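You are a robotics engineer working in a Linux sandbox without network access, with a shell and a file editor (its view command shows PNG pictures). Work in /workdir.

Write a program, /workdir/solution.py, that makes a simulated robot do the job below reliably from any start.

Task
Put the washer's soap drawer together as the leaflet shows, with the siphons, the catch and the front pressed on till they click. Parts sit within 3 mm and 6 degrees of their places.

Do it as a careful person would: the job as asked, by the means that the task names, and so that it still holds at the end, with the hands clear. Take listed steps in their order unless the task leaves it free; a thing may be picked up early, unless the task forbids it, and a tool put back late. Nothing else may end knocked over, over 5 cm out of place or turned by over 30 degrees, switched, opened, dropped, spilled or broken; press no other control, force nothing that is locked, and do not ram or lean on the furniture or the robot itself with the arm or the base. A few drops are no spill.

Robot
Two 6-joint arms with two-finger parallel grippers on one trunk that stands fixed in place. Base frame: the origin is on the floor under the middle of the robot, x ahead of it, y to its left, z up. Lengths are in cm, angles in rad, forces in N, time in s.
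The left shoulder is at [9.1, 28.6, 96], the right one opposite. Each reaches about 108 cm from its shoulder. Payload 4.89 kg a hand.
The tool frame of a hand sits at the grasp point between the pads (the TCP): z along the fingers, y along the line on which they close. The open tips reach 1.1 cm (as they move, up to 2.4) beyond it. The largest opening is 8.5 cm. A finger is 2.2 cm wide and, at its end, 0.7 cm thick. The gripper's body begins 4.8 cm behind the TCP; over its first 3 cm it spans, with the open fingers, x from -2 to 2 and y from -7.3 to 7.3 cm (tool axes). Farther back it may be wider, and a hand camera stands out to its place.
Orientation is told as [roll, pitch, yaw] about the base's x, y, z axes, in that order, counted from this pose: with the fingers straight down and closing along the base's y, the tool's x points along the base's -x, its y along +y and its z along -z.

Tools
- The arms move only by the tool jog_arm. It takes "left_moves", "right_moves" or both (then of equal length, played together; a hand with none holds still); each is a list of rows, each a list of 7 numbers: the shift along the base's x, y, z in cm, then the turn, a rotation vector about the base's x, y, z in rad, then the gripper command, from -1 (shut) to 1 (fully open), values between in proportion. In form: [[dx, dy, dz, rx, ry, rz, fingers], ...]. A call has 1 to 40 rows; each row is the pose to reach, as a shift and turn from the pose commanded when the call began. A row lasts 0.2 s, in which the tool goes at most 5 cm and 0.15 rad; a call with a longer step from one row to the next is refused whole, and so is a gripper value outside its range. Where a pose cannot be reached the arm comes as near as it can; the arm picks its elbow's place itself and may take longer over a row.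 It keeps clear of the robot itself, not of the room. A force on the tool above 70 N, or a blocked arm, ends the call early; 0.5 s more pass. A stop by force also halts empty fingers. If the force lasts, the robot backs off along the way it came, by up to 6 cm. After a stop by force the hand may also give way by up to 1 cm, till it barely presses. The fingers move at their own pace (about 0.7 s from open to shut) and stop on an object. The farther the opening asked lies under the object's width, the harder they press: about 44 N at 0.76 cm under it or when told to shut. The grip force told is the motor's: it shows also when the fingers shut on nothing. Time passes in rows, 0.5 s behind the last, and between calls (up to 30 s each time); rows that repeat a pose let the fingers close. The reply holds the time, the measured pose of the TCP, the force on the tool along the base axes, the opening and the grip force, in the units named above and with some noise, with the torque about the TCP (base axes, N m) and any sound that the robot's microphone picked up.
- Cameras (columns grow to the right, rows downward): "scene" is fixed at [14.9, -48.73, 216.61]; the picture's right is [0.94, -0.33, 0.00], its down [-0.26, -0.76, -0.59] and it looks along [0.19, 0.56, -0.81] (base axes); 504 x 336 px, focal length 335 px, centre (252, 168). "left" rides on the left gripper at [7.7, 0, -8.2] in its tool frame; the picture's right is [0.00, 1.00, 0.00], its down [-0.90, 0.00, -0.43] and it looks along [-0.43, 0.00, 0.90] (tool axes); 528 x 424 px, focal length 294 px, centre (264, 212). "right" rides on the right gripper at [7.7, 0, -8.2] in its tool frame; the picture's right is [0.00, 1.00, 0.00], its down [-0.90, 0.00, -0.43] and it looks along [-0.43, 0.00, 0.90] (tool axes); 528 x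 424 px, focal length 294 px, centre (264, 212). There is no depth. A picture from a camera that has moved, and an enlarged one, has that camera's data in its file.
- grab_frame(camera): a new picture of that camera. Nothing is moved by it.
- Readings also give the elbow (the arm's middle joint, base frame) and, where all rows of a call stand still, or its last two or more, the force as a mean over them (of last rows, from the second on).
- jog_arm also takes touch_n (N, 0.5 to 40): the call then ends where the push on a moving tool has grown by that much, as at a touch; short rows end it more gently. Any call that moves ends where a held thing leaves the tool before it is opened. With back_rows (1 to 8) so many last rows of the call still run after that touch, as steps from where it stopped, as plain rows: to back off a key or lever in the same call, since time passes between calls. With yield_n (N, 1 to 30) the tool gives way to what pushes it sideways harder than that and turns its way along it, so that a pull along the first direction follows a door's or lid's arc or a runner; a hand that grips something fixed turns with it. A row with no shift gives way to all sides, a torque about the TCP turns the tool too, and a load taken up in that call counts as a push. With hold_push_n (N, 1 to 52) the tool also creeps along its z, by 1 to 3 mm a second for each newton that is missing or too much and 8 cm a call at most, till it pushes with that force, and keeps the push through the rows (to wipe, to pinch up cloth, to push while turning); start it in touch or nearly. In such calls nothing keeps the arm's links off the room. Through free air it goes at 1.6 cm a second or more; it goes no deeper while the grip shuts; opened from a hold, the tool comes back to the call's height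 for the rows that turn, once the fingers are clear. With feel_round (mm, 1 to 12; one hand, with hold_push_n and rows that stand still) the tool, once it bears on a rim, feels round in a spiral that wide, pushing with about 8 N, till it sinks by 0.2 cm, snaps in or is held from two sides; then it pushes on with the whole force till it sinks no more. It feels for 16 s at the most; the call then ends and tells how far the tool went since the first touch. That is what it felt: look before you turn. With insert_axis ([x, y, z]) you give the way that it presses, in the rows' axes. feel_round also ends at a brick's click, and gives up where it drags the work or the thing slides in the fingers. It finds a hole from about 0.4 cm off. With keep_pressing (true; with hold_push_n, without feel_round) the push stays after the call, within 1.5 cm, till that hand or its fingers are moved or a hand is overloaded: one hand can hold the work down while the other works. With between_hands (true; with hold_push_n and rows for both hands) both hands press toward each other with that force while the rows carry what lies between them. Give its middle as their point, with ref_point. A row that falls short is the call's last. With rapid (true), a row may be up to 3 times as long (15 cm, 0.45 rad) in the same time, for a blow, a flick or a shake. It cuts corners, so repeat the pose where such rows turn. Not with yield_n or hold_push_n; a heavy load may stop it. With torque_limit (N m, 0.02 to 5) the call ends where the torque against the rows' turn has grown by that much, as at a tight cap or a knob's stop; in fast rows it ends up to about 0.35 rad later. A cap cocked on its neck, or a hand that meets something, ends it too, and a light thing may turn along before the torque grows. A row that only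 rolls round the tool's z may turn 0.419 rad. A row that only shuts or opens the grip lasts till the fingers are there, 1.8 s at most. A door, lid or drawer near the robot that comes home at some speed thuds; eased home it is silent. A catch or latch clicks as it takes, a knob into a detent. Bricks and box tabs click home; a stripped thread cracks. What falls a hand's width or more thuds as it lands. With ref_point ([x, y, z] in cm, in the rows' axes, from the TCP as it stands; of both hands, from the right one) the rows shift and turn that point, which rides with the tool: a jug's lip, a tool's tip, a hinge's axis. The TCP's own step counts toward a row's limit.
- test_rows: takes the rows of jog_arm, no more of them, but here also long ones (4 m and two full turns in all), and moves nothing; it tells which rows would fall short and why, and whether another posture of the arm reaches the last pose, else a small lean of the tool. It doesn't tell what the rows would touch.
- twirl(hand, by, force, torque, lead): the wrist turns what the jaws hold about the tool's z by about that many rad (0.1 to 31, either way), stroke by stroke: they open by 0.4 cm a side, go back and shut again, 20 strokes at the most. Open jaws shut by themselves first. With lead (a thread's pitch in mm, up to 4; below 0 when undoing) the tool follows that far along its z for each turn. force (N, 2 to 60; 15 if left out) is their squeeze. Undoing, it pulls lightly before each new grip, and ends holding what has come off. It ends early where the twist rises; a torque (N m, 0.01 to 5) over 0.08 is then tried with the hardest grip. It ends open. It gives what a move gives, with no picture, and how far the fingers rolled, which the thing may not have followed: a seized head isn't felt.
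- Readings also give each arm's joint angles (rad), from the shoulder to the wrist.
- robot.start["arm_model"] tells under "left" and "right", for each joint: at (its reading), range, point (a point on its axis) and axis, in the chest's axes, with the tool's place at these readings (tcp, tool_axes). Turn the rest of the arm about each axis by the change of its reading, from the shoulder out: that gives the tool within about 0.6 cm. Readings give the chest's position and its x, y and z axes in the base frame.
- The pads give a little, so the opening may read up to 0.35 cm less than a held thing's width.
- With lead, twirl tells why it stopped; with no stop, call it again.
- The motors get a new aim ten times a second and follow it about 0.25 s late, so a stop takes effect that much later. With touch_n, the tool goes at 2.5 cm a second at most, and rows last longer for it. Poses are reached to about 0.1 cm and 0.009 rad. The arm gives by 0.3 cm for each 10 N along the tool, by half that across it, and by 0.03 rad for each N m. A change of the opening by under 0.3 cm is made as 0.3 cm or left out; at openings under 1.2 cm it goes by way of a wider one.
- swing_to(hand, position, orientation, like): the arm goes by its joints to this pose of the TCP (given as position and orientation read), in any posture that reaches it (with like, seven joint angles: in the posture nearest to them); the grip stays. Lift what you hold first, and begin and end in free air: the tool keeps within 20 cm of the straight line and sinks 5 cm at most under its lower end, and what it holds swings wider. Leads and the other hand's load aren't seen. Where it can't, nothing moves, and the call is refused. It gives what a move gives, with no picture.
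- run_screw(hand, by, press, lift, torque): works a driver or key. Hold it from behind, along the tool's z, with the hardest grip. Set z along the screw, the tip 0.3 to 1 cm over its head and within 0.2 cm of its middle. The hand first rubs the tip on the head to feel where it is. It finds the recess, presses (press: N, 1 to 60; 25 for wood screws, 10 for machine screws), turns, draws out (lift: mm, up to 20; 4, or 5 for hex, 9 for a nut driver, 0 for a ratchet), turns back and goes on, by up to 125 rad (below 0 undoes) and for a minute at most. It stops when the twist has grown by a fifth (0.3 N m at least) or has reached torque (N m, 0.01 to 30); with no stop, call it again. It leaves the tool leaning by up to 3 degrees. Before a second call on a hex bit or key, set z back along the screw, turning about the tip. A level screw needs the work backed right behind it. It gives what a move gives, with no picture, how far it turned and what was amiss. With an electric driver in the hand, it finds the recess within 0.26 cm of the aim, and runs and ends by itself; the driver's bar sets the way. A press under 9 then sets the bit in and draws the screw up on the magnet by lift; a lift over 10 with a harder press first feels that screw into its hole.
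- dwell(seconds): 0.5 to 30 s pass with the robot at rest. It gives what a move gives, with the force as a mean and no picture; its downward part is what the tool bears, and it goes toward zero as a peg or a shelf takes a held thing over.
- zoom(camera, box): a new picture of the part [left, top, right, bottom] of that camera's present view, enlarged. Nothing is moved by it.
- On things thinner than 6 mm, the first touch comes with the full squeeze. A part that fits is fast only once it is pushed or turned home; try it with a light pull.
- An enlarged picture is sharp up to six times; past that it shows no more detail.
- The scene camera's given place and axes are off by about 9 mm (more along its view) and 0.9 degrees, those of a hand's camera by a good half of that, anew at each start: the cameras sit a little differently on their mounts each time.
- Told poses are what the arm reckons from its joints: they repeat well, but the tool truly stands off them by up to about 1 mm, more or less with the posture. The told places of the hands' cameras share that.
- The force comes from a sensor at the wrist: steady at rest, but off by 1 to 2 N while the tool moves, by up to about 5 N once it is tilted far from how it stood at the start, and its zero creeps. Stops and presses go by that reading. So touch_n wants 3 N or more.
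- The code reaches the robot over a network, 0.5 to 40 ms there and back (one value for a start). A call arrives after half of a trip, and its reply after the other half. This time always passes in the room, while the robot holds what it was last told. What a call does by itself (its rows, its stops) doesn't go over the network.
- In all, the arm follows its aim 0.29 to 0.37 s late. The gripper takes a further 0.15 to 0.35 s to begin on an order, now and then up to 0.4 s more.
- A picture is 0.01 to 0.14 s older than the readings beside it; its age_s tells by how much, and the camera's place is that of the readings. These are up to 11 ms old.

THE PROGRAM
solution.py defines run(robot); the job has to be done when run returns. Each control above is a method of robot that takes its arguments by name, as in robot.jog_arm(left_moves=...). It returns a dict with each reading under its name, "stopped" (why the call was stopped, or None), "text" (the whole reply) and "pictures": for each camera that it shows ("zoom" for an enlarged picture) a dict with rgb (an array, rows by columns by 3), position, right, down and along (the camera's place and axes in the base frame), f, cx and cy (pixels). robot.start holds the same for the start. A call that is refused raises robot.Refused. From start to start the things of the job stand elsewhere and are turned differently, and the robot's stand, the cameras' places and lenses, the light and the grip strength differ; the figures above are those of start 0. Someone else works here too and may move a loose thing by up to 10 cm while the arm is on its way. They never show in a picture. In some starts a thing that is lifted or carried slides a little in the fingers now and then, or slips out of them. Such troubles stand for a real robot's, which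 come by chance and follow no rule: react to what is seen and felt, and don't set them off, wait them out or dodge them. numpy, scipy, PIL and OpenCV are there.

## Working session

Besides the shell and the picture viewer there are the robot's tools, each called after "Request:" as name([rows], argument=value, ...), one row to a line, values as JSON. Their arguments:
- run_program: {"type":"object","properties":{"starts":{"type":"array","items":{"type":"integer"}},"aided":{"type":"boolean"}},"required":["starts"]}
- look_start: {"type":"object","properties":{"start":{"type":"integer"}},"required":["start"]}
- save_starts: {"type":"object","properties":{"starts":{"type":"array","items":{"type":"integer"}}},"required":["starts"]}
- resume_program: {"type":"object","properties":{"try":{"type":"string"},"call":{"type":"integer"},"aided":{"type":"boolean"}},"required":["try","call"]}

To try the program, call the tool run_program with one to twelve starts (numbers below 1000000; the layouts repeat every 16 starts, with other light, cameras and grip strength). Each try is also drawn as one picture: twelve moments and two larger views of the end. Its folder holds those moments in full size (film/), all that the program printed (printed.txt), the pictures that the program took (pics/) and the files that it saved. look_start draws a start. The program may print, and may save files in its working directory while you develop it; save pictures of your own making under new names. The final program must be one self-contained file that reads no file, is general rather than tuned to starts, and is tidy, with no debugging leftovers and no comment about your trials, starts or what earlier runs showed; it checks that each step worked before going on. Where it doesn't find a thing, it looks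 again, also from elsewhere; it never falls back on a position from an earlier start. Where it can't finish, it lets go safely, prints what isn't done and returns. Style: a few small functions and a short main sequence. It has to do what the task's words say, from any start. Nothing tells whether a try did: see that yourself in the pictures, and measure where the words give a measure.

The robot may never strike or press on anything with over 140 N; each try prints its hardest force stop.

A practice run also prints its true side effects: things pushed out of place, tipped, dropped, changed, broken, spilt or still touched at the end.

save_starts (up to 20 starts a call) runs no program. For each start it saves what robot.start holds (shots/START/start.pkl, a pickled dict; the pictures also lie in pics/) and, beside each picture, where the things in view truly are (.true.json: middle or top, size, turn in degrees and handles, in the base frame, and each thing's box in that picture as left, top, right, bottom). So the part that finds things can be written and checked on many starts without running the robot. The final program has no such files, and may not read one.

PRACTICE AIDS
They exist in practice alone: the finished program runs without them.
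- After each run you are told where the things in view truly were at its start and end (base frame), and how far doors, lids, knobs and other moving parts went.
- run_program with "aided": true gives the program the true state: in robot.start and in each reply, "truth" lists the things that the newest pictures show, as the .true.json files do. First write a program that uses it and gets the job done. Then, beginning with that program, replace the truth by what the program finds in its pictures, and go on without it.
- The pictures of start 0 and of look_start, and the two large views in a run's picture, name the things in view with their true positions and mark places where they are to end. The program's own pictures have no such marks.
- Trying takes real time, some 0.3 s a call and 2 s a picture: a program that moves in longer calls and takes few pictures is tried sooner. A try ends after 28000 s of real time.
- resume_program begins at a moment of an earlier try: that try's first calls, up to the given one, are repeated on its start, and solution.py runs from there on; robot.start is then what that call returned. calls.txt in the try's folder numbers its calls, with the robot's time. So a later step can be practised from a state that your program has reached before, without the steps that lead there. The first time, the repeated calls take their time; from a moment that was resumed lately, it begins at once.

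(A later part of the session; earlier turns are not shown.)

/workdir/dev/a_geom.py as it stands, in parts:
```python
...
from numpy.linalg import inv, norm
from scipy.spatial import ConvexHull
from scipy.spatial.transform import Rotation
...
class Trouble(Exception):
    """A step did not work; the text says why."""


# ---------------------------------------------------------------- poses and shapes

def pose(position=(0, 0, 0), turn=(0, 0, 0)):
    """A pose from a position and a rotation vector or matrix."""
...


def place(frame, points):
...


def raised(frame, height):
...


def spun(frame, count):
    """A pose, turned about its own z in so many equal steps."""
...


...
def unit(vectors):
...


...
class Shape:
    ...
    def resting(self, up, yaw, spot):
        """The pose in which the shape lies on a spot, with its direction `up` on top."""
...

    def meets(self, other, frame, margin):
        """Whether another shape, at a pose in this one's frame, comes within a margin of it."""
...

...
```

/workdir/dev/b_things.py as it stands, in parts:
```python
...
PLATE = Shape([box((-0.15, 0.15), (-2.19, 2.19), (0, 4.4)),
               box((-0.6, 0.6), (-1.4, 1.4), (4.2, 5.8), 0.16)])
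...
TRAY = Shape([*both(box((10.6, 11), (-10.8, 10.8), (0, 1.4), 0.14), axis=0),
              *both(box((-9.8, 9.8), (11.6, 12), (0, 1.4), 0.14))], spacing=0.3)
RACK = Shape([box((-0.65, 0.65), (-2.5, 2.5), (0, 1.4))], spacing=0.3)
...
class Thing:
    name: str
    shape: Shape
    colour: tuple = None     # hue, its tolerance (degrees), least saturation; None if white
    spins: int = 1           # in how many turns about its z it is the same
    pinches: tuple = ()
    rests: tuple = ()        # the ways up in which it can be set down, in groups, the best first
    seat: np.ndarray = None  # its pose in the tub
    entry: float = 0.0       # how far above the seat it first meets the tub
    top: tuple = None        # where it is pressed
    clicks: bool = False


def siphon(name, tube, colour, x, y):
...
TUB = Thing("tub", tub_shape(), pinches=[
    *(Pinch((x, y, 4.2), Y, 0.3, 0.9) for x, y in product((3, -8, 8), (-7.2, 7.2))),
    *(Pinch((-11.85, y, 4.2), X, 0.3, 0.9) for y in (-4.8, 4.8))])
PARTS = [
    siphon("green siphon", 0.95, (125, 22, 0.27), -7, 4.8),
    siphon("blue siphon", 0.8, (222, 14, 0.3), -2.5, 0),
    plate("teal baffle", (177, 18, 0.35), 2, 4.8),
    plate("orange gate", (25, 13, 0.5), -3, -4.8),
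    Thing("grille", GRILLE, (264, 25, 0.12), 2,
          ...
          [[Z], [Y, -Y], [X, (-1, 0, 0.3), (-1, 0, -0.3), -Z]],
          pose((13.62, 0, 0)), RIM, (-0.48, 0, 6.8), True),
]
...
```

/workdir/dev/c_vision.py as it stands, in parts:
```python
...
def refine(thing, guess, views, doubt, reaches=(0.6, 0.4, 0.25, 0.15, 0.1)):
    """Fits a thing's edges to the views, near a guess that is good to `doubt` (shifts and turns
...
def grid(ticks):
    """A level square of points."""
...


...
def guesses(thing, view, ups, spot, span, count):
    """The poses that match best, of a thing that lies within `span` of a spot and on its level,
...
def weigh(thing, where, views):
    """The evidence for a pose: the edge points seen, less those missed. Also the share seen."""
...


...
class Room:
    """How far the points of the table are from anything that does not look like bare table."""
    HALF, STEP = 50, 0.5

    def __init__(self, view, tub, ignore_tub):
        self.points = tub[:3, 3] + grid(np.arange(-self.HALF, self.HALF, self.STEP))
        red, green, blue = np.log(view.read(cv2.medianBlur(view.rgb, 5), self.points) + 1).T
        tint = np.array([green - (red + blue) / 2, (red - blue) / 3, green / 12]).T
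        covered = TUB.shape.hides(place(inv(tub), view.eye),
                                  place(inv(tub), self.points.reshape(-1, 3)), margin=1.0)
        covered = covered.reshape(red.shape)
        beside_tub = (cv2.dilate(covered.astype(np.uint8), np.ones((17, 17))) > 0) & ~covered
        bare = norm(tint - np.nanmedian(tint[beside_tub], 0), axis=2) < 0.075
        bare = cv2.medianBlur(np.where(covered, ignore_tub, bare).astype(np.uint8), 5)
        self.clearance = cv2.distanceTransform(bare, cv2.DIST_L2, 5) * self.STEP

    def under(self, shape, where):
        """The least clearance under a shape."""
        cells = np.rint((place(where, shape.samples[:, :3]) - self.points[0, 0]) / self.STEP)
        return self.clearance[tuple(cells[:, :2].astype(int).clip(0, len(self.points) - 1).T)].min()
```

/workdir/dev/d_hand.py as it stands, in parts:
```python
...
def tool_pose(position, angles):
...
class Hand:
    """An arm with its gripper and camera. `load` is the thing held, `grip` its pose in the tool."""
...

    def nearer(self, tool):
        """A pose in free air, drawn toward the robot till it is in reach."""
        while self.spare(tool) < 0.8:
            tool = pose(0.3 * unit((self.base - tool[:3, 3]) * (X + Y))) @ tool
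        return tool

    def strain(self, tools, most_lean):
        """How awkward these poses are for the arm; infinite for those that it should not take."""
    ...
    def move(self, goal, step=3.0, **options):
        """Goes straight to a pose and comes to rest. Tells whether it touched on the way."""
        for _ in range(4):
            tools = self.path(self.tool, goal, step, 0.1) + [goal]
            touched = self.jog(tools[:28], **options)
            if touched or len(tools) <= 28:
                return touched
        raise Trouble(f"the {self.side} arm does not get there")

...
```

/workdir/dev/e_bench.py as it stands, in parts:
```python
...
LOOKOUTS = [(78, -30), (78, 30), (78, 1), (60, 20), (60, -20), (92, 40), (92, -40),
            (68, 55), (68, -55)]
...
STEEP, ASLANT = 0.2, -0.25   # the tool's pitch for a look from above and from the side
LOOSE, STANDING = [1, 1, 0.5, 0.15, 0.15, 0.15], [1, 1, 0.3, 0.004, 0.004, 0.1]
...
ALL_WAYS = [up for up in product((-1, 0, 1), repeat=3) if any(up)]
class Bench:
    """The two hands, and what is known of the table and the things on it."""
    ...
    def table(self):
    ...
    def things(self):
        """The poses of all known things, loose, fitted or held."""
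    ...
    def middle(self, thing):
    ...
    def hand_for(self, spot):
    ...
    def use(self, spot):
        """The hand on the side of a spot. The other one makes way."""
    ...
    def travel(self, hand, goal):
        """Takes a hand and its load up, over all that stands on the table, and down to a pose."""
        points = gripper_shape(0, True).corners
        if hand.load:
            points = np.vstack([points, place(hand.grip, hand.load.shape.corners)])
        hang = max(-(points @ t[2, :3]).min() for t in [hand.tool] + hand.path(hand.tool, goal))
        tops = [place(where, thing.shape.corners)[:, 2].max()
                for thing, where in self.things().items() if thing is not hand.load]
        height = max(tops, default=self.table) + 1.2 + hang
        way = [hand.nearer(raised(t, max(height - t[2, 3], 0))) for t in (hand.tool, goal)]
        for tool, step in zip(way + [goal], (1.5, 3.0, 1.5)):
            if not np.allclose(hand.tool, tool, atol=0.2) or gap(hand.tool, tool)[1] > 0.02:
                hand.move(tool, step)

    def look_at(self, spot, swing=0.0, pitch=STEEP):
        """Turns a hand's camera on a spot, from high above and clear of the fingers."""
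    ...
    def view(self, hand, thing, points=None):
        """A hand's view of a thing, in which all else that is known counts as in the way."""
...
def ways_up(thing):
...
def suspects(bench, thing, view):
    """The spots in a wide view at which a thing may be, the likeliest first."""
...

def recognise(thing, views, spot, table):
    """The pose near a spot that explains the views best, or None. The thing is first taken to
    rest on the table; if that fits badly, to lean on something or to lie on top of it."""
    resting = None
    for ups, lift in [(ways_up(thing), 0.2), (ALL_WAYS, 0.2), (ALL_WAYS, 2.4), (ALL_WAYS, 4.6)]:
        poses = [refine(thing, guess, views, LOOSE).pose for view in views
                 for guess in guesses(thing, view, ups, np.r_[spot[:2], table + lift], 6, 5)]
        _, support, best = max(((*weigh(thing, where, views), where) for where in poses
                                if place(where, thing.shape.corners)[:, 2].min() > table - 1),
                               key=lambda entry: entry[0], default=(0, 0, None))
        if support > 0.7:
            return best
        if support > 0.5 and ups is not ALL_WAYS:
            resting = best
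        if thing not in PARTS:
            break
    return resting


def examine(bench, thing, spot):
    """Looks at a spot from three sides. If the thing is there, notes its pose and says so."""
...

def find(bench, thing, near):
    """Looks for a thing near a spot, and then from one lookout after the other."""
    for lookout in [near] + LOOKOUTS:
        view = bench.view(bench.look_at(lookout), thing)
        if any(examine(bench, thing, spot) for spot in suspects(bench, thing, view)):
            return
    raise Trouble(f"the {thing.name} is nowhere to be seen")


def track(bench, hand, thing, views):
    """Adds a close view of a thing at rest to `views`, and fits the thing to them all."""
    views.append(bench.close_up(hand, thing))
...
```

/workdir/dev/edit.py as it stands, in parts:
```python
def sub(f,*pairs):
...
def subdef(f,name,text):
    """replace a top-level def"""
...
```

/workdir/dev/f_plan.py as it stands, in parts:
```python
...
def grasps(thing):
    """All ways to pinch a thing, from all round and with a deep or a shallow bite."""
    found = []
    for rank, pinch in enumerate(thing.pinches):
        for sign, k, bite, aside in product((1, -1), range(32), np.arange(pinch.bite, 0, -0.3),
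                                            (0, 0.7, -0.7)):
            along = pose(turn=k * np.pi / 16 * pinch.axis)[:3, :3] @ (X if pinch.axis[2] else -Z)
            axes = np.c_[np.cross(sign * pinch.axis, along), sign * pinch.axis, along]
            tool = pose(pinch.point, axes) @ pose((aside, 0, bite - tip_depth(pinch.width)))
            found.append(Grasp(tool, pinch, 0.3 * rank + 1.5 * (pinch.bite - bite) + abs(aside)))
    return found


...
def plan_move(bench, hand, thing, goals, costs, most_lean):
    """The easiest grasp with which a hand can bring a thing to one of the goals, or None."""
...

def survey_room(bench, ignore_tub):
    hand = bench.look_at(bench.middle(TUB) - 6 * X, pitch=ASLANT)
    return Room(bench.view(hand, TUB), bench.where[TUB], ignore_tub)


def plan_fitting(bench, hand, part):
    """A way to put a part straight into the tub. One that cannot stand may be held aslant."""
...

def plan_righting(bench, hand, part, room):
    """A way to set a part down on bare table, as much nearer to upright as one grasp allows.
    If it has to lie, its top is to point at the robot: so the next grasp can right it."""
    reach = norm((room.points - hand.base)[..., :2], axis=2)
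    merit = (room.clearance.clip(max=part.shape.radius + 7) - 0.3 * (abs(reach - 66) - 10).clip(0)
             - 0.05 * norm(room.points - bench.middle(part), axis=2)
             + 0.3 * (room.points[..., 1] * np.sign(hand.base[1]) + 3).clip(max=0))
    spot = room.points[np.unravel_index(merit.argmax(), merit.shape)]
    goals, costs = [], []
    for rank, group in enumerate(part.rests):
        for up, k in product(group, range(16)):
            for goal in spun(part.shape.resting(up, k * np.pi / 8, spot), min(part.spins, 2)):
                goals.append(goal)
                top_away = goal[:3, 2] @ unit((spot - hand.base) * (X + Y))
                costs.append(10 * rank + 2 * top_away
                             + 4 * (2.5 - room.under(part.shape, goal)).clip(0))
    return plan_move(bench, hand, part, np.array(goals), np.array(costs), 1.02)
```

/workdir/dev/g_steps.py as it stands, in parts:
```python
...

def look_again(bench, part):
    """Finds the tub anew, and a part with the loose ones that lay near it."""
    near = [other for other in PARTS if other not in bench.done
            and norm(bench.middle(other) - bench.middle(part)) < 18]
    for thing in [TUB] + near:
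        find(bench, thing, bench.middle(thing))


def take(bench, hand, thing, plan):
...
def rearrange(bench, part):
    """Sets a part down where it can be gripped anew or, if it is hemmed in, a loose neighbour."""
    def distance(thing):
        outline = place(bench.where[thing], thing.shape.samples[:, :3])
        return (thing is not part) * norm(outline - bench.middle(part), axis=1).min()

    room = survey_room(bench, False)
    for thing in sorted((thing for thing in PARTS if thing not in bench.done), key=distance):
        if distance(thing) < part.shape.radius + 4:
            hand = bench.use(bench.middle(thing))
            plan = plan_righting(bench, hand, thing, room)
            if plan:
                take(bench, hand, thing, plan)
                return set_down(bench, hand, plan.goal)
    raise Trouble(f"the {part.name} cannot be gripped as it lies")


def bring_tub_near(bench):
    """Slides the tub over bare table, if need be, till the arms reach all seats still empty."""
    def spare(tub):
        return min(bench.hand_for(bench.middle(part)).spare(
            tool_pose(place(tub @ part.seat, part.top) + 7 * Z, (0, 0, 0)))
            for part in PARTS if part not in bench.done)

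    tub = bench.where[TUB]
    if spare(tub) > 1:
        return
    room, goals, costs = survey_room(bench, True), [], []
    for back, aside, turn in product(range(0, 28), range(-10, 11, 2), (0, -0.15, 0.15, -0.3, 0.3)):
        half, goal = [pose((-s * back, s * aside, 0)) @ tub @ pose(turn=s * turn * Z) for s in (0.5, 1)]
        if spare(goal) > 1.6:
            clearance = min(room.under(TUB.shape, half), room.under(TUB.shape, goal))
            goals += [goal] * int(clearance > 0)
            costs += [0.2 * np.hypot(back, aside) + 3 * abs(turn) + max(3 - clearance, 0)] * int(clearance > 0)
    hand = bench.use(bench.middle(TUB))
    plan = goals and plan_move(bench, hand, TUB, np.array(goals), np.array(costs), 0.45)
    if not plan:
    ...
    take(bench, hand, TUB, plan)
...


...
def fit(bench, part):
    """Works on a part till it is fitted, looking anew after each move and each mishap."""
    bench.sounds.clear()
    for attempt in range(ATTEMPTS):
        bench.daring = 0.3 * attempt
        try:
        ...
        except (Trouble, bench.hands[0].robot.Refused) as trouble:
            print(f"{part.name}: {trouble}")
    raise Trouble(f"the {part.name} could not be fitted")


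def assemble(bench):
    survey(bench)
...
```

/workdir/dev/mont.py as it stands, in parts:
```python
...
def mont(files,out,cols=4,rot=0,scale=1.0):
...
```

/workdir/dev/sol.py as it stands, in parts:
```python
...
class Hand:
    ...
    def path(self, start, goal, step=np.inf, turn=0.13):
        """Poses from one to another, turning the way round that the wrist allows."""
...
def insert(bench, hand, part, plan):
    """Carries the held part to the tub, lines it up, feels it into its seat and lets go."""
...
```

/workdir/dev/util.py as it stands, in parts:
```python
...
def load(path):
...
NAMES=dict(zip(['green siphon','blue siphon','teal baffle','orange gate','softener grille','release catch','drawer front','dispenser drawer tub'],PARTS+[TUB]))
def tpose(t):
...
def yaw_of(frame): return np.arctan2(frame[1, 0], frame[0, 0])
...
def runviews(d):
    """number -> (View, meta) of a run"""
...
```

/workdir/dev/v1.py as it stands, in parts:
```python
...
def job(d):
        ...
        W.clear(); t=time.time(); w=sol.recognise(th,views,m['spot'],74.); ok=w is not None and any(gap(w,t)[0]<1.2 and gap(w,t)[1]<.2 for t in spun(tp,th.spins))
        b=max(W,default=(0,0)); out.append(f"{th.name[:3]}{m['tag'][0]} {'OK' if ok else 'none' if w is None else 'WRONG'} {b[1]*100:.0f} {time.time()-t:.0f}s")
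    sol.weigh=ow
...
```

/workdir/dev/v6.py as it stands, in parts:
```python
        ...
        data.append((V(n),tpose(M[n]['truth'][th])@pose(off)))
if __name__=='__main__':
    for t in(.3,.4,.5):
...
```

```bash
cd /workdir; grep -n "" runs/021_start78/log.txt | sed -n '/\[16[4-9][0-9] \|\[17[0-9][0-9] /p' | grep -v "suspects\|find" | cut -c1-220 | sed -n '45,100p'; ls runs/021_start78 runs/021_start78/film
```

```text
1644:[1688  3708] advance front
1645:[1688  3708] plan front 0.3s NONE
1646:[1689  3718]     jog r 11 [ 57.36  -1.38 105.35] [0.002, -0.246, 0.0] F [1.1, -0.8, -0.9] w 8.5   
1647:[1691  3718] plan front right 0.4s (-0.48, -7, 1.4) [1. 0. 0.] cost 0.30 open 4.8 [ 0. -0. -0.] [ 0.  0. -0.] goal [ 70.61 -16.12  82.62] up [ 0. -1.  0.]
1648:[1691  3718] take front
1649:[1692  3721]     jog r 10 [ 71.61 -22.28 103.47] [-0.002, -0.005, -0.01] F [0.8, -1.2, -0.4] w 8.5   
1650:[1693  3721]   track front 0.93 0.91 single-joint [-0.01 -0.    0.  ] [ 69.75 -21.69  82.27] yaw 90.5 up [ 0. -1. -0.] ERR [ 0.15  0.01 -0.23] truth yaw 90.0 tilt 90
1651:[1694  3722]     jog r 2 [ 71.61 -22.26 103.48] [-0.002, -0.005, -0.01] F [0.7, -0.9, -0.4] w 4.72   
1652:[1695  3724]     jog r 5 [ 71.76 -22.19  96.03] [0.005, -0.004, 0.005] F [0.4, -1.3, -0.5] w 4.72   
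1653:[1696  3724]   track front 0.93 0.85 single-joint [ 0.    0.06 -0.02] [ 69.71 -21.73  82.37] yaw 90.2 up [ 0. -1. -0.] ERR [ 0.11 -0.03 -0.13] truth yaw 90.0 tilt 90
1654:[1697  3727]     jog r 11 [ 71.67 -22.29  91.28] [0.005, -0.004, 0.004] F [1.0, -0.7, -0.2] w 4.72 {'touch_n': 5}  
1655:[1698  3727]   track front 0.91 0.76 single-joint [-0.06 -0.06 -0.  ] [ 69.73 -21.73  82.32] yaw 90.5 up [ 0. -1. -0.] ERR [ 0.13 -0.03 -0.18] truth yaw 90.0 tilt 90
1656:[1699  3728]     jog r 2 [ 71.68 -22.18  91.17] [-0.003, -0.002, 0.004] F [0.4, -0.8, -0.7] w 4.72   
1657:[1700  3729]     jog r 2 [ 71.74 -22.2   91.08] [-0.003, -0.002, 0.004] F [0.3, -0.7, -0.3] w 4.72   
1658:[1701  3731]     jog r 2 [ 71.73 -22.19  91.09] [-0.003, -0.002, 0.004] F [0.4, -0.5, -0.5] w 2.17   
1659:[1701  3731] set_down
1660:[1702  3733]     jog r 7 [ 71.69 -22.2   98.7 ] [-0.003, -0.003, 0.004] F [0.3, -0.5, -2.0] w 2.17   
1661:[1703  3734]     jog r 4 [ 69.26 -16.59  98.68] [0.004, 0.002, 0.005] F [0.6, -0.6, -1.7] w 2.17   
1662:[1704  3736]     jog r 5 [ 69.23 -16.58  92.92] [0.002, -0.005, -0.004] F [0.2, -0.4, -1.4] w 2.17   
1663:[1705  3739]     jog r 12 [ 69.26 -16.63  91.11] [-0.004, 0.002, -0.003] F [0.4, -0.3, 0.1] w 2.13 {'touch_n': 4} stopped in row 12 (right hand): the force on the tool change 
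1664:[1706  3740]     jog r 2 [ 69.26 -16.64  91.11] [-0.004, 0.002, -0.003] F [0.4, -0.6, -0.3] w 2.97   
1665:[1707  3742]     jog r 6 [ 69.25 -16.63  95.12] [-0.004, 0.002, -0.003] F [0.7, -0.5, -0.7] w 2.97   
1666:[1707  3742] empty_hands
1668:[1708  3744]     jog r 8 [ 73.44  -3.72 109.09] [0.0, 0.201, -0.004] F [0.1, -1.1, -0.5] w 2.97   
1669:[1709  3746]     jog r 2 [ 73.44  -3.72 109.09] [0.0, 0.203, -0.004] F [0.0, -0.9, -0.5] w 8.5   
1671:[1711  3750]     jog r 9 [ 65.46   6.72 105.35] [0.0, -0.251, -0.546] F [0.9, -0.7, -0.4] w 8.5   
1672:[1713  3753]     jog r 9 [ 73.51  -3.71 109.1 ] [-0.004, 0.196, -0.005] F [-0.1, -0.5, -0.5] w 8.5   
1673:[1715  3755]     jog r 9 [ 65.82  -9.27 105.38] [-0.004, -0.25, 0.555] F [1.0, -0.3, -0.4] w 8.5   
1674:[1716  3755] examine tub True 6.0s ev 3183 vs 2493 last 0.92 [78.71 -0.99 76.65] yaw -88.4 up [0. 0. 1.] ERR [0.11 0.01 0.15] truth yaw -88.0 tilt 0
1676:[1717  3764]     jog r 9 [ 67.61 -32.02 109.16] [0.005, 0.2, -0.001] F [0.4, -0.7, -0.8] w 8.5   
1678:[1719  3766]     jog r 9 [ 55.52 -23.88 105.38] [-0.002, -0.256, -0.553] F [1.2, -0.9, -0.8] w 8.5   
1679:[1721  3769]     jog r 9 [ 67.75 -32.02 109.06] [0.002, 0.206, 0.004] F [0.3, -1.0, -0.8] w 8.5   
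1680:[1723  3771]     jog r 9 [ 55.95 -39.89 105.39] [0.001, -0.253, 0.55] F [0.8, -0.7, -0.6] w 8.5   
1681:[1724  3771] examine catch True 1.8s ev 410 vs 242 last 1.00 [ 68.74 -31.57  74.79] yaw -0.2 up [-0.34  0.01 -0.94] ERR [0.14 0.03 0.09] truth yaw 0.0 tilt 161
1683:[1725  3776]     jog r 10 [ 66.15 -16.55 109.08] [-0.004, 0.204, -0.003] F [0.0, -0.7, -1.0] w 8.5   
1685:[1727  3784]     jog r 9 [ 53.92  -8.54 105.43] [-0.002, -0.255, -0.546] F [1.0, -0.6, -0.6] w 8.5   
1686:[1729  3786]     jog r 9 [ 66.12 -16.59 109.1 ] [0.002, 0.199, -0.003] F [0.2, -0.6, -0.7] w 8.5   
1687:[1731  3789]     jog r 9 [ 54.26 -24.46 105.41] [-0.002, -0.25, 0.551] F [0.8, -0.6, -0.9] w 8.5   
1688:[1732  3789] examine front True 5.6s ev 835 vs 716 last 0.80 [ 67.11 -16.18  82.55] yaw 89.4 up [ 0. -1. -0.] ERR [0.01 0.02 0.05] truth yaw 90.0 tilt 90
1689:[1732  3789] advance front
1690:[1732  3789] plan front 0.3s NONE
1691:[1733  3797]     jog r 9 [ 57.28  -1.29 105.34] [0.002, -0.252, -0.005] F [0.6, -0.8, -0.9] w 8.5   
1692:[1735  3797] plan front right 0.4s (-0.48, -0.8, 6.1) [1. 0. 0.] cost 0.00 open 4.8 [  0. -34.  -1.] [  0.  56. -23.] goal [ 66.69 -10.62  74.13] up [0. 0. 1.]
1693:[1735  3797] take front
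1694:[1736  3800]     jog r 8 [ 56.86 -16.6   94.94] [-0.002, -0.593, -0.005] F [1.2, -0.4, -1.1] w 8.5   
1695:[1737  3801]     jog r 2 [ 56.87 -16.59  94.53] [-0.001, -0.593, -0.014] F [0.9, -0.3, -0.6] w 8.5   
1696:[1738  3801]   track front 0.93 0.92 single-joint [-0.    0.01 -0.01] [ 67.04 -16.19  82.57] yaw 89.7 up [-0.   -1.   -0.01] ERR [-0.06  0.01  0.07] truth yaw 90.0 tilt 90
1697:[1739  3802]     jog r 2 [ 56.87 -16.59  94.52] [-0.001, -0.593, -0.014] F [1.1, -0.2, -0.7] w 4.72   
1698:[1740  3804]     jog r 5 [ 60.69 -16.63  88.75] [0.007, -0.6, -0.01] F [1.1, -0.8, -0.3] w 4.72   
1699:[1741  3804]   track front 0.82 0.87 single-joint [-0.04  0.02 -0.02] [ 67.04 -16.2   82.55] yaw 89.6 up [-0.   -1.   -0.01] ERR [-0.06  0.    0.05] truth yaw 90.0 tilt 90
1700:[1742  3807]     jog r 12 [ 63.41 -16.69  84.62] [-0.003, -0.599, -0.005] F [1.1, -0.8, -0.6] w 4.72 {'touch_n': 5}  
1701:[1743  3807]   track front 0.88 0.85 single-joint [ 0.19  0.04 -0.12] [ 67.05 -16.2   82.55] yaw 89.6 up [ 0.   -1.   -0.01] ERR [-0.05  0.    0.05] truth yaw 90.0 tilt 90
1702:[1744  3808]     jog r 2 [ 63.5  -16.72  84.62] [-0.003, -0.599, -0.005] F [0.9, -0.8, -0.4] w 4.72   
1703:[1745  3809]     jog r 2 [ 63.51 -16.61  84.61] [-0.003, -0.599, -0.005] F [0.8, -0.9, -0.7] w 4.72   
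1704:[1746  3810]     jog r 2 [ 63.5  -16.72  84.51] [-0.003, -0.599, -0.005] F [0.8, -0.7, -0.4] w 4.72   
1705:[1747  3811]     jog r 2 [ 63.48 -16.73  84.61] [-0.003, -0.599, -0.005] F [1.3, -0.6, -0.7] w 4.72   
runs/021_start78:
calls.txt
film
film.png
log.txt
meta.pkl
ov
pics
printed.txt
solution.py

runs/021_start78/film:
00_0s.png
01_110s.png
02_247s.png
03_629s.png
04_1071s.png
05_1481s.png
06_2280s.png
07_2973s.png
08_3653s.png
09_4524s.png
10_5340s.png
11_6593s.png
```

```bash
cd /workdir; grep -n "" runs/021_start78/log.txt | sed -n '1705,1722p' | cut -c1-220; python3 - <<'E'
import sys; sys.path.insert(0,'dev')
from util import *
M,V=runviews('runs/021_start78')
ks=[k for k in M if 1725<=k<=1775]; print(ks)
mont([V(k).rgb.clip(0,255).astype('u1') for k in (1734,)]+[V(k).rgb.clip(0,255).astype('u1') for k in ks if k>1755][:1],'/tmp/a.png',2)
E
```

```text
1705:[1747  3811]     jog r 2 [ 63.48 -16.73  84.61] [-0.003, -0.599, -0.005] F [1.3, -0.6, -0.7] w 4.72   
1706:[1748  3812]     jog r 2 [ 63.51 -16.62  84.6 ] [-0.003, -0.599, -0.005] F [1.0, -0.7, -0.7] w 4.72   
1707:[1749  3813]     jog r 2 [ 63.51 -16.71  84.51] [-0.003, -0.599, -0.005] F [1.4, -0.6, -0.9] w 4.72   
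1708:[1750  3814]     jog r 2 [ 63.4  -16.69  84.61] [-0.003, -0.599, -0.005] F [1.7, -0.6, -0.9] w 4.72   
1709:[1751  3816]     jog r 2 [ 63.4  -16.69  84.61] [-0.005, -0.599, -0.005] F [2.0, -0.9, -0.2] w 2.13   
1710:[1751  3816] set_down
1711:[1752  3818]     jog r 8 [ 63.35 -16.69  94.19] [-0.003, -0.599, -0.005] F [1.5, -1.0, -2.2] w 2.13   
1712:[1753  3823]     jog r 18 [ 68.53 -11.81  94.12] [0.005, 0.979, -0.389] F [-0.5, -2.0, -0.6] w 2.13   
1713:[1754  3825]     jog r 9 [ 68.45 -11.76  84.86] [0.021, 0.926, -0.379] F [-14.8, -1.4, 61.1] w 2.2   
1714:[1755  3826]     jog r 23 [ 68.6  -11.83  84.82] [0.017, 0.919, -0.384] F [-3.5, -2.3, 6.8] w 2.2 {'touch_n': 4} stopped in row 3 (right hand): the force on the tool changed 
1715:[1756  3828]     jog r 2 [ 68.59 -11.83  84.81] [0.017, 0.92, -0.382] F [-0.8, -2.0, 0.4] w 2.97   
1716:[1757  3830]     jog r 6 [ 71.57 -13.01  87.07] [0.014, 0.927, -0.386] F [-0.3, -1.6, 0.2] w 2.97   
1717:[1757  3830] empty_hands
1718:[1758  3832]     jog r 5 [ 72.53 -15.08  89.44] [0.014, 0.927, -0.386] F [-0.5, -1.8, 0.3] w 2.97   HEARD thud, thud
1719:[1758  3832] find tub
1720:[1759  3834]     jog r 10 [ 73.53  -3.69 109.21] [0.0, 0.199, 0.002] F [0.0, -1.5, -0.5] w 2.97   
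1721:[1760  3836]     jog r 2 [ 73.54  -3.69 109.19] [0.0, 0.199, 0.0] F [-0.2, -1.4, -0.8] w 8.5   
1722:[1761  3836] suspects tub 1.8s [79. -1. 77.]
[1726, 1728, 1730, 1732, 1734, 1738, 1741, 1743, 1761, 1764, 1766, 1768, 1770, 1772, 1774]
```

View /tmp/a.png

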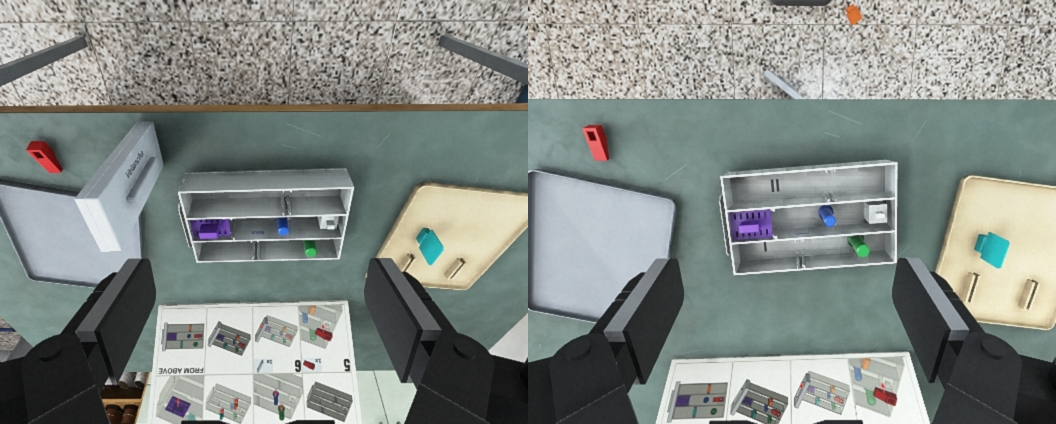

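```bash
cd /workdir; grep -n "does not reach" runs/021_start77/log.txt | head -3; n=$(grep -n "does not reach" runs/021_start77/log.txt | head -1 | cut -d: -f1); sed -n "$((n-5)),$((n+6))p" runs/021_start77/log.txt | cut -c1-260; python3 - <<'E'
import json,glob
for s in (0,1,5,13):
    d=json.load(open(glob.glob(f'/workdir/shots/{s}/pics/*scene.true.json')[0]))
    d=d if isinstance(d,list) else d['things']
    print(s,[(t['name'][:14],t.get('centre',t.get('top')),t.get('yaw')) for t in d])
E
```

```text
1131:[1085  1887] TROUBLE in set_down the right arm does not reach
1178:[1128  1989] TROUBLE in set_down the right arm does not reach
1226:[1172  2090] TROUBLE in set_down the right arm does not reach
[1082  1880]     jog r 2 [ 94.94 -44.58  84.44] [-0.012, -0.941, -0.501] F [1.6, -0.3, -0.7] w 4.73   
[1083  1882]     jog r 2 [ 94.98 -44.59  84.43] [-0.011, -0.941, -0.503] F [1.6, 0.3, 0.0] w 2.16   
[1083  1882] set_down
[1084  1884]     jog r 8 [ 94.99 -44.58  93.88] [-0.014, -0.939, -0.501] F [1.3, -0.1, -1.6] w 2.16   
[1085  1887]     jog r 23 [ 96.49 -45.93  93.85] [0.0, -0.11, -1.306] F [0.4, -0.3, -0.5] w 2.16   right hand out of reach, approached as far as the arm can: row 13 (row 13: joint 3 at its end (1 is at the sho 
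[1085  1887] TROUBLE in set_down the right arm does not reach
[1085  1887] empty_hands
[1085  1887] set_down
[1086  1888]     jog r 2 [ 95.58 -45.84  93.85] [-0.002, -0.11, -1.304] F [1.0, 0.3, -0.6] w 2.16   
[1087  1891]     jog r 13 [ 94.98 -44.59  93.9 ] [-0.009, -0.939, -0.504] F [0.7, -1.1, -1.5] w 2.16   
[1088  1893]     jog r 7 [ 95.01 -44.59  85.89] [-0.009, -0.937, -0.504] F [1.0, -0.1, -1.0] w 2.16   
[1089  1896]     jog r 12 [ 94.97 -44.6   84.42] [-0.005, -0.946, -0.508] F [1.9, -0.7, 0.5] w 2.16 {'touch_n': 4} stopped in row 11 (right hand): the force on the tool change 
0 [('dispenser draw', [91.1, 6.5, 76.5], -107.0), ('orange gate', [95.2, 49.8, 77.3], -91.0), ('teal baffle', [95.1, 39.8, 77.3], -91.0), ('softener grill', [85.3, -18.3, 75.7], -91.0), ('blue siphon', [83.7, 49.9, 77.1], -91.0), ('green siphon', [83.6, 39.9, 77.1], -91.0), ('release catch', [85.1, -28.6, 75.2], -91.0), ('drawer front', [95.1, -23.5, 77.8], 179.0), ('siphon tray', [89.2, 44.9, 74.9], -91.0)]
1 [('dispenser draw', [80.1, -8.5, 76.5], -83.0), ('orange gate', [80.3, 28.0, 77.3], -117.0), ('teal baffle', [75.7, 19.1, 77.3], -117.0), ('softener grill', [68.7, -36.1, 75.7], -88.0), ('blue siphon', [70.0, 33.2, 77.1], -117.0), ('green siphon', [65.5, 24.3, 77.1], -117.0), ('release catch', [69.1, -46.3, 75.2], -88.0), ('drawer front', [78.8, -40.7, 77.8], -178.0), ('siphon tray', [72.6, 26.2, 74.9], -117.0), ('drawer front t', [73.9, -40.9, 74.7], -88.0)]
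5 [('dispenser draw', [89.9, 3.5, 76.5], -71.0), ('orange gate', [87.8, 39.1, 77.3], -97.0), ('teal baffle', [86.6, 29.2, 77.3], -97.0), ('softener grill', [80.2, -23.2, 75.7], -93.0), ('blue siphon', [76.4, 40.5, 77.1], -97.0), ('green siphon', [75.2, 30.5, 77.1], -97.0), ('release catch', [79.7, -33.4, 75.2], -93.0), ('drawer front', [89.9, -28.7, 77.8], 177.0), ('siphon tray', [81.3, 34.8, 74.9], -97.0)]
13 [('dispenser draw', [73.5, 4.0, 76.5], -109.0), ('orange gate', [77.4, 43.7, 77.3], -107.0), ('teal baffle', [74.4, 34.1, 77.3], -107.0), ('softener grill', [65.1, -22.6, 75.7], -94.0), ('blue siphon', [66.4, 47.1, 77.1], -107.0), ('green siphon', [63.5, 37.5, 77.1], -107.0), ('release catch', [64.4, -32.9, 75.2], -94.0), ('drawer front', [74.7, -28.3, 77.8], 176.0), ('siphon tray', [70.2, 40.7, 74.9], -107.0), ('drawer front t', [69.8, -27.9, 74.7], -94.0)]
```

```bash
cd /workdir; grep -h "examine" runs/021_start7[78]/log.txt | grep False | grep -v front | sed -E 's/.*examine ([a-z ]+) False ([0-9.]+)s ev ([-0-9]+) vs ([-0-9]+) last ([0-9.]+) \[([^]]*)\].*/\1|\2|\3|\5|\6/' | awk -F'|' '{split($5,p," "); k=$1" "int(p[1]/4)*4" "int(p[2]/4)*4; n[k]++; if($4>m[k])m[k]=$4; t[k]+=$2} END{for(k in n) print k, n[k], m[k], t[k]/n[k]}' | sort | head -50; grep "examine teal" runs/021_start78/log.txt | cut -c1-200 | awk 'NR<=8'
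```

```text
orange gate 36 12 1 0.19 13.7
orange gate 40 -32 1  13.8
orange gate 40 0 1 0.26 13.3
orange gate 44 0 1 0.34 13.8
orange gate 44 16 1 0.18 13
orange gate 52 36 1 0.37 14
orange gate 56 -16 1 0.32 13.2
teal baffle 80 24 10 0.70 14.01
teal baffle 84 24 31 0.70 14.2677
[ 40    67] examine teal baffle True 10.7s ev 180 vs -127 last 0.69 [91.75 26.04 76.77] yaw -97.2 up [-0. -0.  1.] ERR [-0.05  0.04 -0.53] truth yaw -97.0 tilt 0
[174   312] examine teal baffle True 1.7s ev 255 vs -197 last 0.92 [91.71 26.05 76.83] yaw -96.9 up [-0. -0.  1.] ERR [-0.09  0.05 -0.47] truth yaw -97.0 tilt 0
[314   546] examine teal baffle True 2.2s ev 255 vs -207 last 0.92 [91.71 26.04 76.82] yaw -97.0 up [-0. -0.  1.] ERR [-0.09  0.04 -0.48] truth yaw -97.0 tilt 0
[488   865] examine teal baffle True 6.1s ev 207 vs -148 last 0.71 [84.03 26.77 76.78] yaw -98.1 up [-0.01 -0.01 -1.  ] ERR [-0.07  0.07 -0.52] truth yaw -99.0 tilt 180
[519   937] examine teal baffle True 6.3s ev 202 vs -128 last 0.71 [84.03 26.77 76.8 ] yaw -98.1 up [-0.01 -0.01 -1.  ] ERR [-0.07  0.07 -0.5 ] truth yaw -99.0 tilt 180
[550  1008] examine teal baffle True 6.4s ev 214 vs -136 last 0.72 [84.02 26.77 76.78] yaw 82.0 up [ 0.01  0.01 -1.  ] ERR [-0.08  0.07 -0.52] truth yaw -99.0 tilt 180
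[579  1079] examine teal baffle False 15.0s ev 194 vs -170 last 0.70 [84.06 26.78 77.08] yaw -98.7 up [ 0.02 -0.   -1.  ] ERR [-0.04  0.08 -0.22] truth yaw -99.0 tilt 180
[591  1116] examine teal baffle False 15.3s ev 186 vs -150 last 0.69 [84.01 26.77 76.82] yaw 81.9 up [ 0.01  0.01 -1.  ] ERR [-0.09  0.07 -0.48] truth yaw -99.0 tilt 180
```

```bash
cd /workdir; for d in runs/018_start7* runs/021_start7*; do grep -h "examine \(teal\|orange\)" $d/log.txt | head -2 | cut -c12-190; done; grep -h "track teal\|load teal\|check teal" runs/018_start73/log.txt | cut -c12-200; python3 - <<'E'
import sys; sys.path.insert(0,'/workdir/dev')
from util import *
fs=sorted(glob.glob('/workdir/runs/021_start78/ov/*baffle_ex.jpg'))[:3]+sorted(glob.glob('/workdir/runs/021_start78/ov/*gate_ex.jpg'))[:3]
mont(fs,'/tmp/a.png',3,0,0.8)
E
```

```text
 examine teal baffle True 10.9s ev 117 vs -152 last 0.62 [79.28 28.37 77.36] yaw -110.4 up [-0. -0.  1.] ERR [-0.12 -0.03  0.06] truth yaw -111.0 tilt 0
 examine orange gate True 1.3s ev 210 vs -278 last 0.73 [82.78 37.74 77.38] yaw -110.4 up [ 0. -0.  1.] ERR [-0.12  0.04  0.08] truth yaw -111.0 tilt 0
 examine teal baffle True 11.1s ev 85 vs -178 last 0.59 [85.14 30.95 77.27] yaw 102.7 up [0. 0. 1.] ERR [-0.06  0.05 -0.03] truth yaw -77.0 tilt 0
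 examine orange gate True 1.3s ev 223 vs -284 last 0.74 [82.77 40.68 77.36] yaw -76.5 up [ 0. -0.  1.] ERR [-0.13  0.08  0.06] truth yaw -77.0 tilt 0
 examine teal baffle True 10.9s ev 120 vs -82 last 0.63 [68.57 31.35 77.39] yaw 64.4 up [0. 0. 1.] ERR [-0.03  0.05  0.09] truth yaw -116.0 tilt 0
 examine orange gate True 1.3s ev 220 vs -278 last 0.74 [72.97 40.32 77.36] yaw -115.7 up [ 0. -0.  1.] ERR [-0.03  0.02  0.06] truth yaw -116.0 tilt 0
 examine teal baffle True 9.8s ev 110 vs -72 last 0.62 [74.5  34.2  77.02] yaw -107.0 up [-0. -0.  1.] ERR [ 0.1   0.1  -0.28] truth yaw -107.0 tilt 0
 examine orange gate True 1.2s ev 246 vs -256 last 0.76 [77.46 43.75 77.06] yaw -107.3 up [-0. -0.  1.] ERR [ 0.06  0.05 -0.24] truth yaw -107.0 tilt 0
 examine teal baffle True 10.7s ev 180 vs -127 last 0.69 [91.75 26.04 76.77] yaw -97.2 up [-0. -0.  1.] ERR [-0.05  0.04 -0.53] truth yaw -97.0 tilt 0
 examine orange gate True 1.2s ev 229 vs -303 last 0.75 [93.04 35.96 76.86] yaw -97.1 up [-0. -0.  1.] ERR [-0.06  0.06 -0.44] truth yaw -97.0 tilt 0
   track teal baffle 0.51 0.52 single-joint [0.   0.   0.01] [85.31 30.75 77.13] yaw 103.5 up [ 0. -0.  1.] ERR [ 0.11 -0.15 -0.17] truth yaw -77.0 tilt 0
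   track teal baffle 0.55 0.55 single-joint [-0.04  0.    1.39] [85.3  30.76 77.21] yaw 103.7 up [-0. -0.  1.] ERR [ 0.1  -0.14 -0.09] truth yaw -77.0 tilt 0
   track teal baffle 0.52 0.55 single-joint [-0.   -0.    1.18] [85.3  30.75 77.17] yaw 103.6 up [-0. -0.  1.] ERR [ 0.1  -0.15 -0.13] truth yaw -77.0 tilt 0
   load teal baffle 0.89 shift(tool) [ 0.13 -0.   -0.02] turn [-0.02 -1.15 -0.1 ] [81.12 -5.94 85.34] yaw 79.0 up [-0.02 -0.    1.  ] ERR [ 0.12 -0.24 -0.16] truth yaw -101.0 tilt 0
   load teal baffle 0.88 shift(tool) [ 0.01 -0.   -0.01] turn [ 0.02 -0.06 -0.02] [81.78 -3.28 82.29] yaw 79.0 up [ 0. -0.  1.] ERR [ 0.08 -0.18 -0.11] truth yaw -101.0 tilt 1
 check teal baffle 0.94 [-0.06  0.03 -0.04] [-0.1  -0.1  -0.11]
```

View /tmp/a.png

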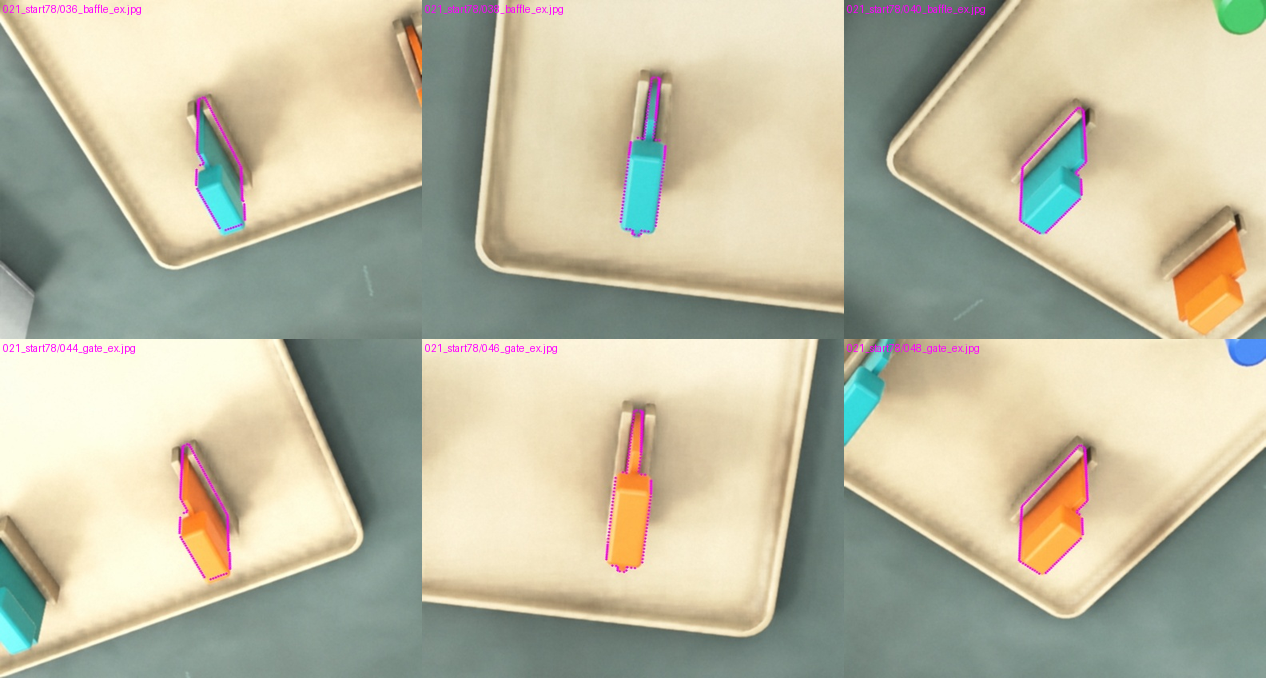

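```bash
cd /workdir/dev; cat > /tmp/e1.py <<'E'
import sys; sys.path.insert(0,'/workdir/dev')
from edit import *
sub('a_geom.py','from scipy.spatial import ConvexHull','from scipy.spatial import ConvexHull, KDTree')
sub('f_plan.py','0.3 * rank + 1.5 * (pinch.bite - bite) + abs(aside)))','(rank > 0) + 1.5 * (pinch.bite - bite) + abs(aside)))')
subdef('f_plan.py','plan_righting','''def plan_righting(bench, hand, part):
    """A way to set a part down in a tray, as much nearer to upright as one grasp allows.
    If it has to lie, its top is to point at the robot: so the next grasp can right it."""
    others = KDTree([point for other, at in bench.things().items() if other is not part
                     for point in place(at, other.shape.samples[:, :3])[:, :2]])
    spots = [spot for thing, at in bench.where.items() if thing.shape is TRAY
             for spot in place(at, grid(np.arange(-8, 8.1)).reshape(-1, 3))
             if hand.strain(tool_pose(spot + 12 * Z, (0, 0, 0)), 0.1) < np.inf]
    if not spots:
        return None
    spot = max(spots, key=lambda spot: others.query(spot[:2])[0] - 0.1 * norm(spot - bench.middle(part)))
    spot[2], goals, costs = bench.table + 0.4, [], []
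    for rank, group in enumerate(part.rests):
        for up, k in product(group, range(16)):
            for goal in spun(part.shape.resting(up, k * np.pi / 8, spot), min(part.spins, 2)):
                if others.query(place(goal, part.shape.corners)[:, :2])[0].min() > 1:
                    top_away = goal[:3, 2] @ unit((spot - hand.base) * (X + Y))
                    goals += [goal, raised(goal, 0.6)]
                    costs += [10 * rank + 2 * top_away + extra for extra in (0, 4)]
    return goals and plan_move(bench, hand, part, np.array(goals), np.array(costs), 1.02)
''')
sub('f_plan.py','''def survey_room(bench, ignore_tub):
    hand = bench.look_at(bench.middle(TUB) - 6 * X, pitch=ASLANT)
    return Room(bench.view(hand, TUB), bench.where[TUB], ignore_tub)


''','')
sub('c_vision.py','def __init__(self, view, tub, ignore_tub):','def __init__(self, view, tub):',
 'np.where(covered, ignore_tub, bare).astype(np.uint8)','(covered | bare).astype(np.uint8)',
 '"""How far the points of the table are from anything that does not look like bare table."""','"""How far the points round the tub are from anything that does not look like bare table."""')
sub('g_steps.py','''    room = survey_room(bench, False)
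''','','plan_righting(bench, hand, thing, room)','plan_righting(bench, hand, thing)',
'''    room, goals, costs = survey_room(bench, True), [], []
''','''    hand = bench.look_at(bench.middle(TUB) - 6 * X, pitch=ASLANT)
    room, goals, costs = Room(bench.view(hand, TUB), tub), [], []
''','''    hand = bench.use(bench.middle(TUB))
    plan = goals''','''    plan = goals''')
subdef('g_steps.py','look_again','''def look_again(bench, part):
    """Finds the tub and a part anew, and looks whether the loose parts near it have shifted."""
    find(bench, TUB, bench.middle(TUB))
    for other in PARTS[len(bench.done) + 1:]:
        if norm(bench.middle(other) - bench.middle(part)) < 18:
            examine(bench, other, bench.middle(other))
    find(bench, part, bench.middle(part))
''')
subdef('e_bench.py','recognise','''def recognise(thing, views, spot, table):
    """The pose near a spot that explains the views best, or None. The thing is first taken to
    rest on the table; if a part fits badly so, to lean on something or to lie on top of it."""
    found = [(-np.inf, 0.0, None)]
    stages = [(ways_up(thing), 0.2), (ALL_WAYS, 0.2), (ALL_WAYS, 2.4), (ALL_WAYS, 4.6)]
    for ups, lift in stages if thing in PARTS else stages[:1]:
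        poses = [refine(thing, guess, views, LOOSE).pose for view in views
                 for guess in guesses(thing, view, ups, np.r_[spot[:2], table + lift], 6, 5)]
        found += [(*weigh(thing, where, views), where) for where in poses
                  if place(where, thing.shape.corners)[:, 2].min() > table - 1]
        _, support, best = max(found, key=lambda entry: entry[0])
        if support > 0.7:
            break
    return best if support > thing.proof else None
''')
subdef('e_bench.py','find','''def find(bench, thing, near):
    """Looks for a thing near a spot, and then from one lookout after the other."""
    examined = []
    for lookout in [near] + LOOKOUTS:
        for spot in suspects(bench, thing, bench.view(bench.look_at(lookout), thing)):
            if all(norm(spot - earlier) > 3 for earlier in examined):
                if examine(bench, thing, spot):
                    return
                examined.append(spot)
    raise Lost(f"the {thing.name} is nowhere to be seen")
''')
sub('a_geom.py','''    """A step did not work; the text says why."""
''','''    """A step did not work; the text says why."""


class Lost(Trouble):
    """A thing was sought all over the table in vain."""
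''')
sub('b_things.py','''    clicks: bool = False
''','''    clicks: bool = False
    proof: float = 0.5       # the share of its edges that must be seen to believe in it
''','RIM, (-0.48, 0, 6.8), True)','RIM, (-0.48, 0, 6.8), True, 0.66)')
sub('g_steps.py','''    bench.sounds.clear()
    for attempt''','''    bench.sounds.clear()
    searches = 0
    for attempt''','''            print(f"{part.name}: {trouble}")
''','''            print(f"{part.name}: {trouble}")
            searches += isinstance(trouble, Lost)
            if searches == 2:
                break
''')
sub('d_hand.py','''    def nearer(self, tool):
        """A pose in free air, drawn toward the robot till it is in reach."""
        while self.spare(tool) < 0.8:''','''    def nearer(self, tool, spare=0.8):
        """A pose in free air, drawn toward the robot till it is in reach."""
        while self.spare(tool) < spare:''',
'''            tools = self.path(self.tool, goal, step, 0.1) + [goal]
''','''            tools = [self.nearer(t, 0.1) for t in self.path(self.tool, goal, step, 0.1)] + [goal]
''')
sub('e_bench.py','(1.5, 3.0, 1.5)','(1.5, 2.5, 1.5)')
E
python3 /tmp/e1.py
cat > psim.py <<'E'
"""offline check of the planner: perfect execution from every rest"""
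from util import *
import collections
class FR:
    def __init__(s,n): s.start=pickle.load(open(f'/workdir/shots/{n}/start.pkl','rb'))
Hand.reaches=lambda s,*t: True
def layout(n):
    b=Bench(FR(n)); T={}
    for f in glob.glob(f'/workdir/shots/{n}/pics/*.true.json'):
        d=json.load(open(f)); d=d if isinstance(d,list) else d['things']
        T.update({t['name']:t for t in d})
    for k,th in NAMES.items():
        if k not in T: return None
        b.where[th]=tpose(T[k])
    b.where[TUB][2,3]=74; b.leaflet=b.where[TUB][:3,3].copy()
    for p in PARTS: b.where[p][2,3]=74.4
    for p in PARTS[2:4]: b.where[Thing('rack',RACK)]=b.where[p]
    t=T['siphon tray']; b.where[Thing('tray',TRAY)]=pose([*t['centre'][:2],74],np.radians(t['yaw'])*Z)
    g=b.where[PARTS[4]]; c=(b.middle(PARTS[4])+b.middle(PARTS[5]))/4+b.middle(PARTS[6])/2
    b.where[Thing('tray',TRAY)]=pose([*c[:2],74],yaw_of(g)*Z)
    for k,at in list(b.where.items()):
        if k.shape is TRAY: b.where[k]=at@pose(turn=np.pi/2*Z)
    def spare(tub): return min(b.hand_for(b.middle(p)).spare(tool_pose(place(tub@p.seat,p.top)+7*Z,(0,0,0))) for p in PARTS)
    if spare(b.where[TUB])<1:
        while spare(b.where[TUB])<1.6: b.where[TUB]=pose(-X)@b.where[TUB]
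    return b
STABLE={0:[(1,0,-.08),-Z],2:[(1,0,.1),(-1,0,.1),-Z,Y],4:[-Z,(0,.81,-.59),(.82,0,-.58),Y],5:[Y,-Y,(-.3,0,-.95),-Z,X],6:[Y,X,(-1,0,.3),(-1,0,-.3),-Z]}
def trial(n,k,up,rng,verbose=False):
    b=layout(n)
    if b is None: return None
    part=PARTS[k]; b.done=PARTS[:k]; home=b.middle(part); rack=b.where[part]
    for _ in range(300):
        spot=np.r_[home[:2]+rng.uniform(-7,7,2),74.4]; w=part.shape.resting(np.array(up,float),rng.uniform(0,6.3),spot)
        if part.shape is PLATE and up is Y: w=part.shape.resting(Y,0,np.r_[home[:2],74.4]); w=pose(home)@pose(turn=(yaw_of(rack)-yaw_of(w)+np.pi*rng.integers(2))*Z)@pose(-home)@w; break
        if not any(part.shape.meets(o.shape,inv(w)@at,.05) for o,at in b.things().items() if o is not part): break
    b.where[part]=w; log=[]
    for step in range(7):
        b.daring=.3*(step+1); hand=b.hand_for(b.middle(part))
        if plan_fitting(b,hand,part): return step,log
        for th in sorted(PARTS[k:],key=lambda t:(t is not part)*norm(place(b.where[t],t.shape.samples[:,:3])-b.middle(part),axis=1).min()):
            if th is not part and norm(place(b.where[th],th.shape.samples[:,:3])-b.middle(part),axis=1).min()>part.shape.radius+4: continue
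            p=plan_righting(b,b.hand_for(b.middle(th)),th)
            if p:
                g=p.goal.copy(); lift=place(g,th.shape.corners)[:,2].min()-74.4; g[2,3]-=lift; u=g[2,:3]
                if th.shape is PLATE and abs(u[0])<.9: g=th.shape.resting(np.array([np.sign(u[0]),0,.1]),yaw_of(g),np.r_[place(g,th.shape.middle)[:2],74.4])
                if th is PARTS[4] and .5<u[2]<.99: g=th.shape.resting(Z,yaw_of(g),np.r_[place(g,th.shape.middle)[:2],74.4])
                b.where[th]=g; log.append(('' if th is part else th.name[:4])+','.join('%.1f'%x for x in u).replace('-0.0','0').replace('0.0','0')+('^' if lift>.1 else '')); break
        else: return 99,log+['NOPLAN']
    return 98,log
if __name__=='__main__':
    rng=np.random.default_rng(1); N=int(sys.argv[2])
    for k in map(int,sys.argv[1].split(',')):
        for up in STABLE[k-(k in(1,3))]:
            t=time.time(); R=[(n,trial(n,k,up,rng)) for n in rng.permutation(16)[:N]]; R=[(n,r) for n,r in R if r]
            print(PARTS[k].name,np.round(up,1),'steps',[r[0] for n,r in R],f'{time.time()-t:.0f}s',[(int(n),r[1]) for n,r in R if r[0]>3][:2],'| eg',R[0][1][1],flush=True)
E
python3 - <<'E'
import sys; sys.path.insert(0,'/workdir/dev')
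from psim import *
print([n for n in range(16) if layout(n)])
M=pickle.load(open('/workdir/runs/021_start77/meta.pkl','rb')); th=M[max(M)]['things']
b=layout(13)
print([(k,w[:3,3],np.degrees(yaw_of(w))) for k,w in th.items() if 'tray' in k]); print([(w[:3,3],np.degrees(yaw_of(w))) for k,w in b.where.items() if k.shape is TRAY])
E
```

```text
Traceback (most recent call last):
  File "<stdin>", line 3, in <module>
  File "/workdir/dev/psim.py", line 18, in layout
    t=T['siphon tray']; b.where[Thing('tray',TRAY)]=pose([*t['centre'][:2],74],np.radians(t['yaw'])*Z)
      ~^^^^^^^^^^^^^^^
KeyError: 'siphon tray'
```

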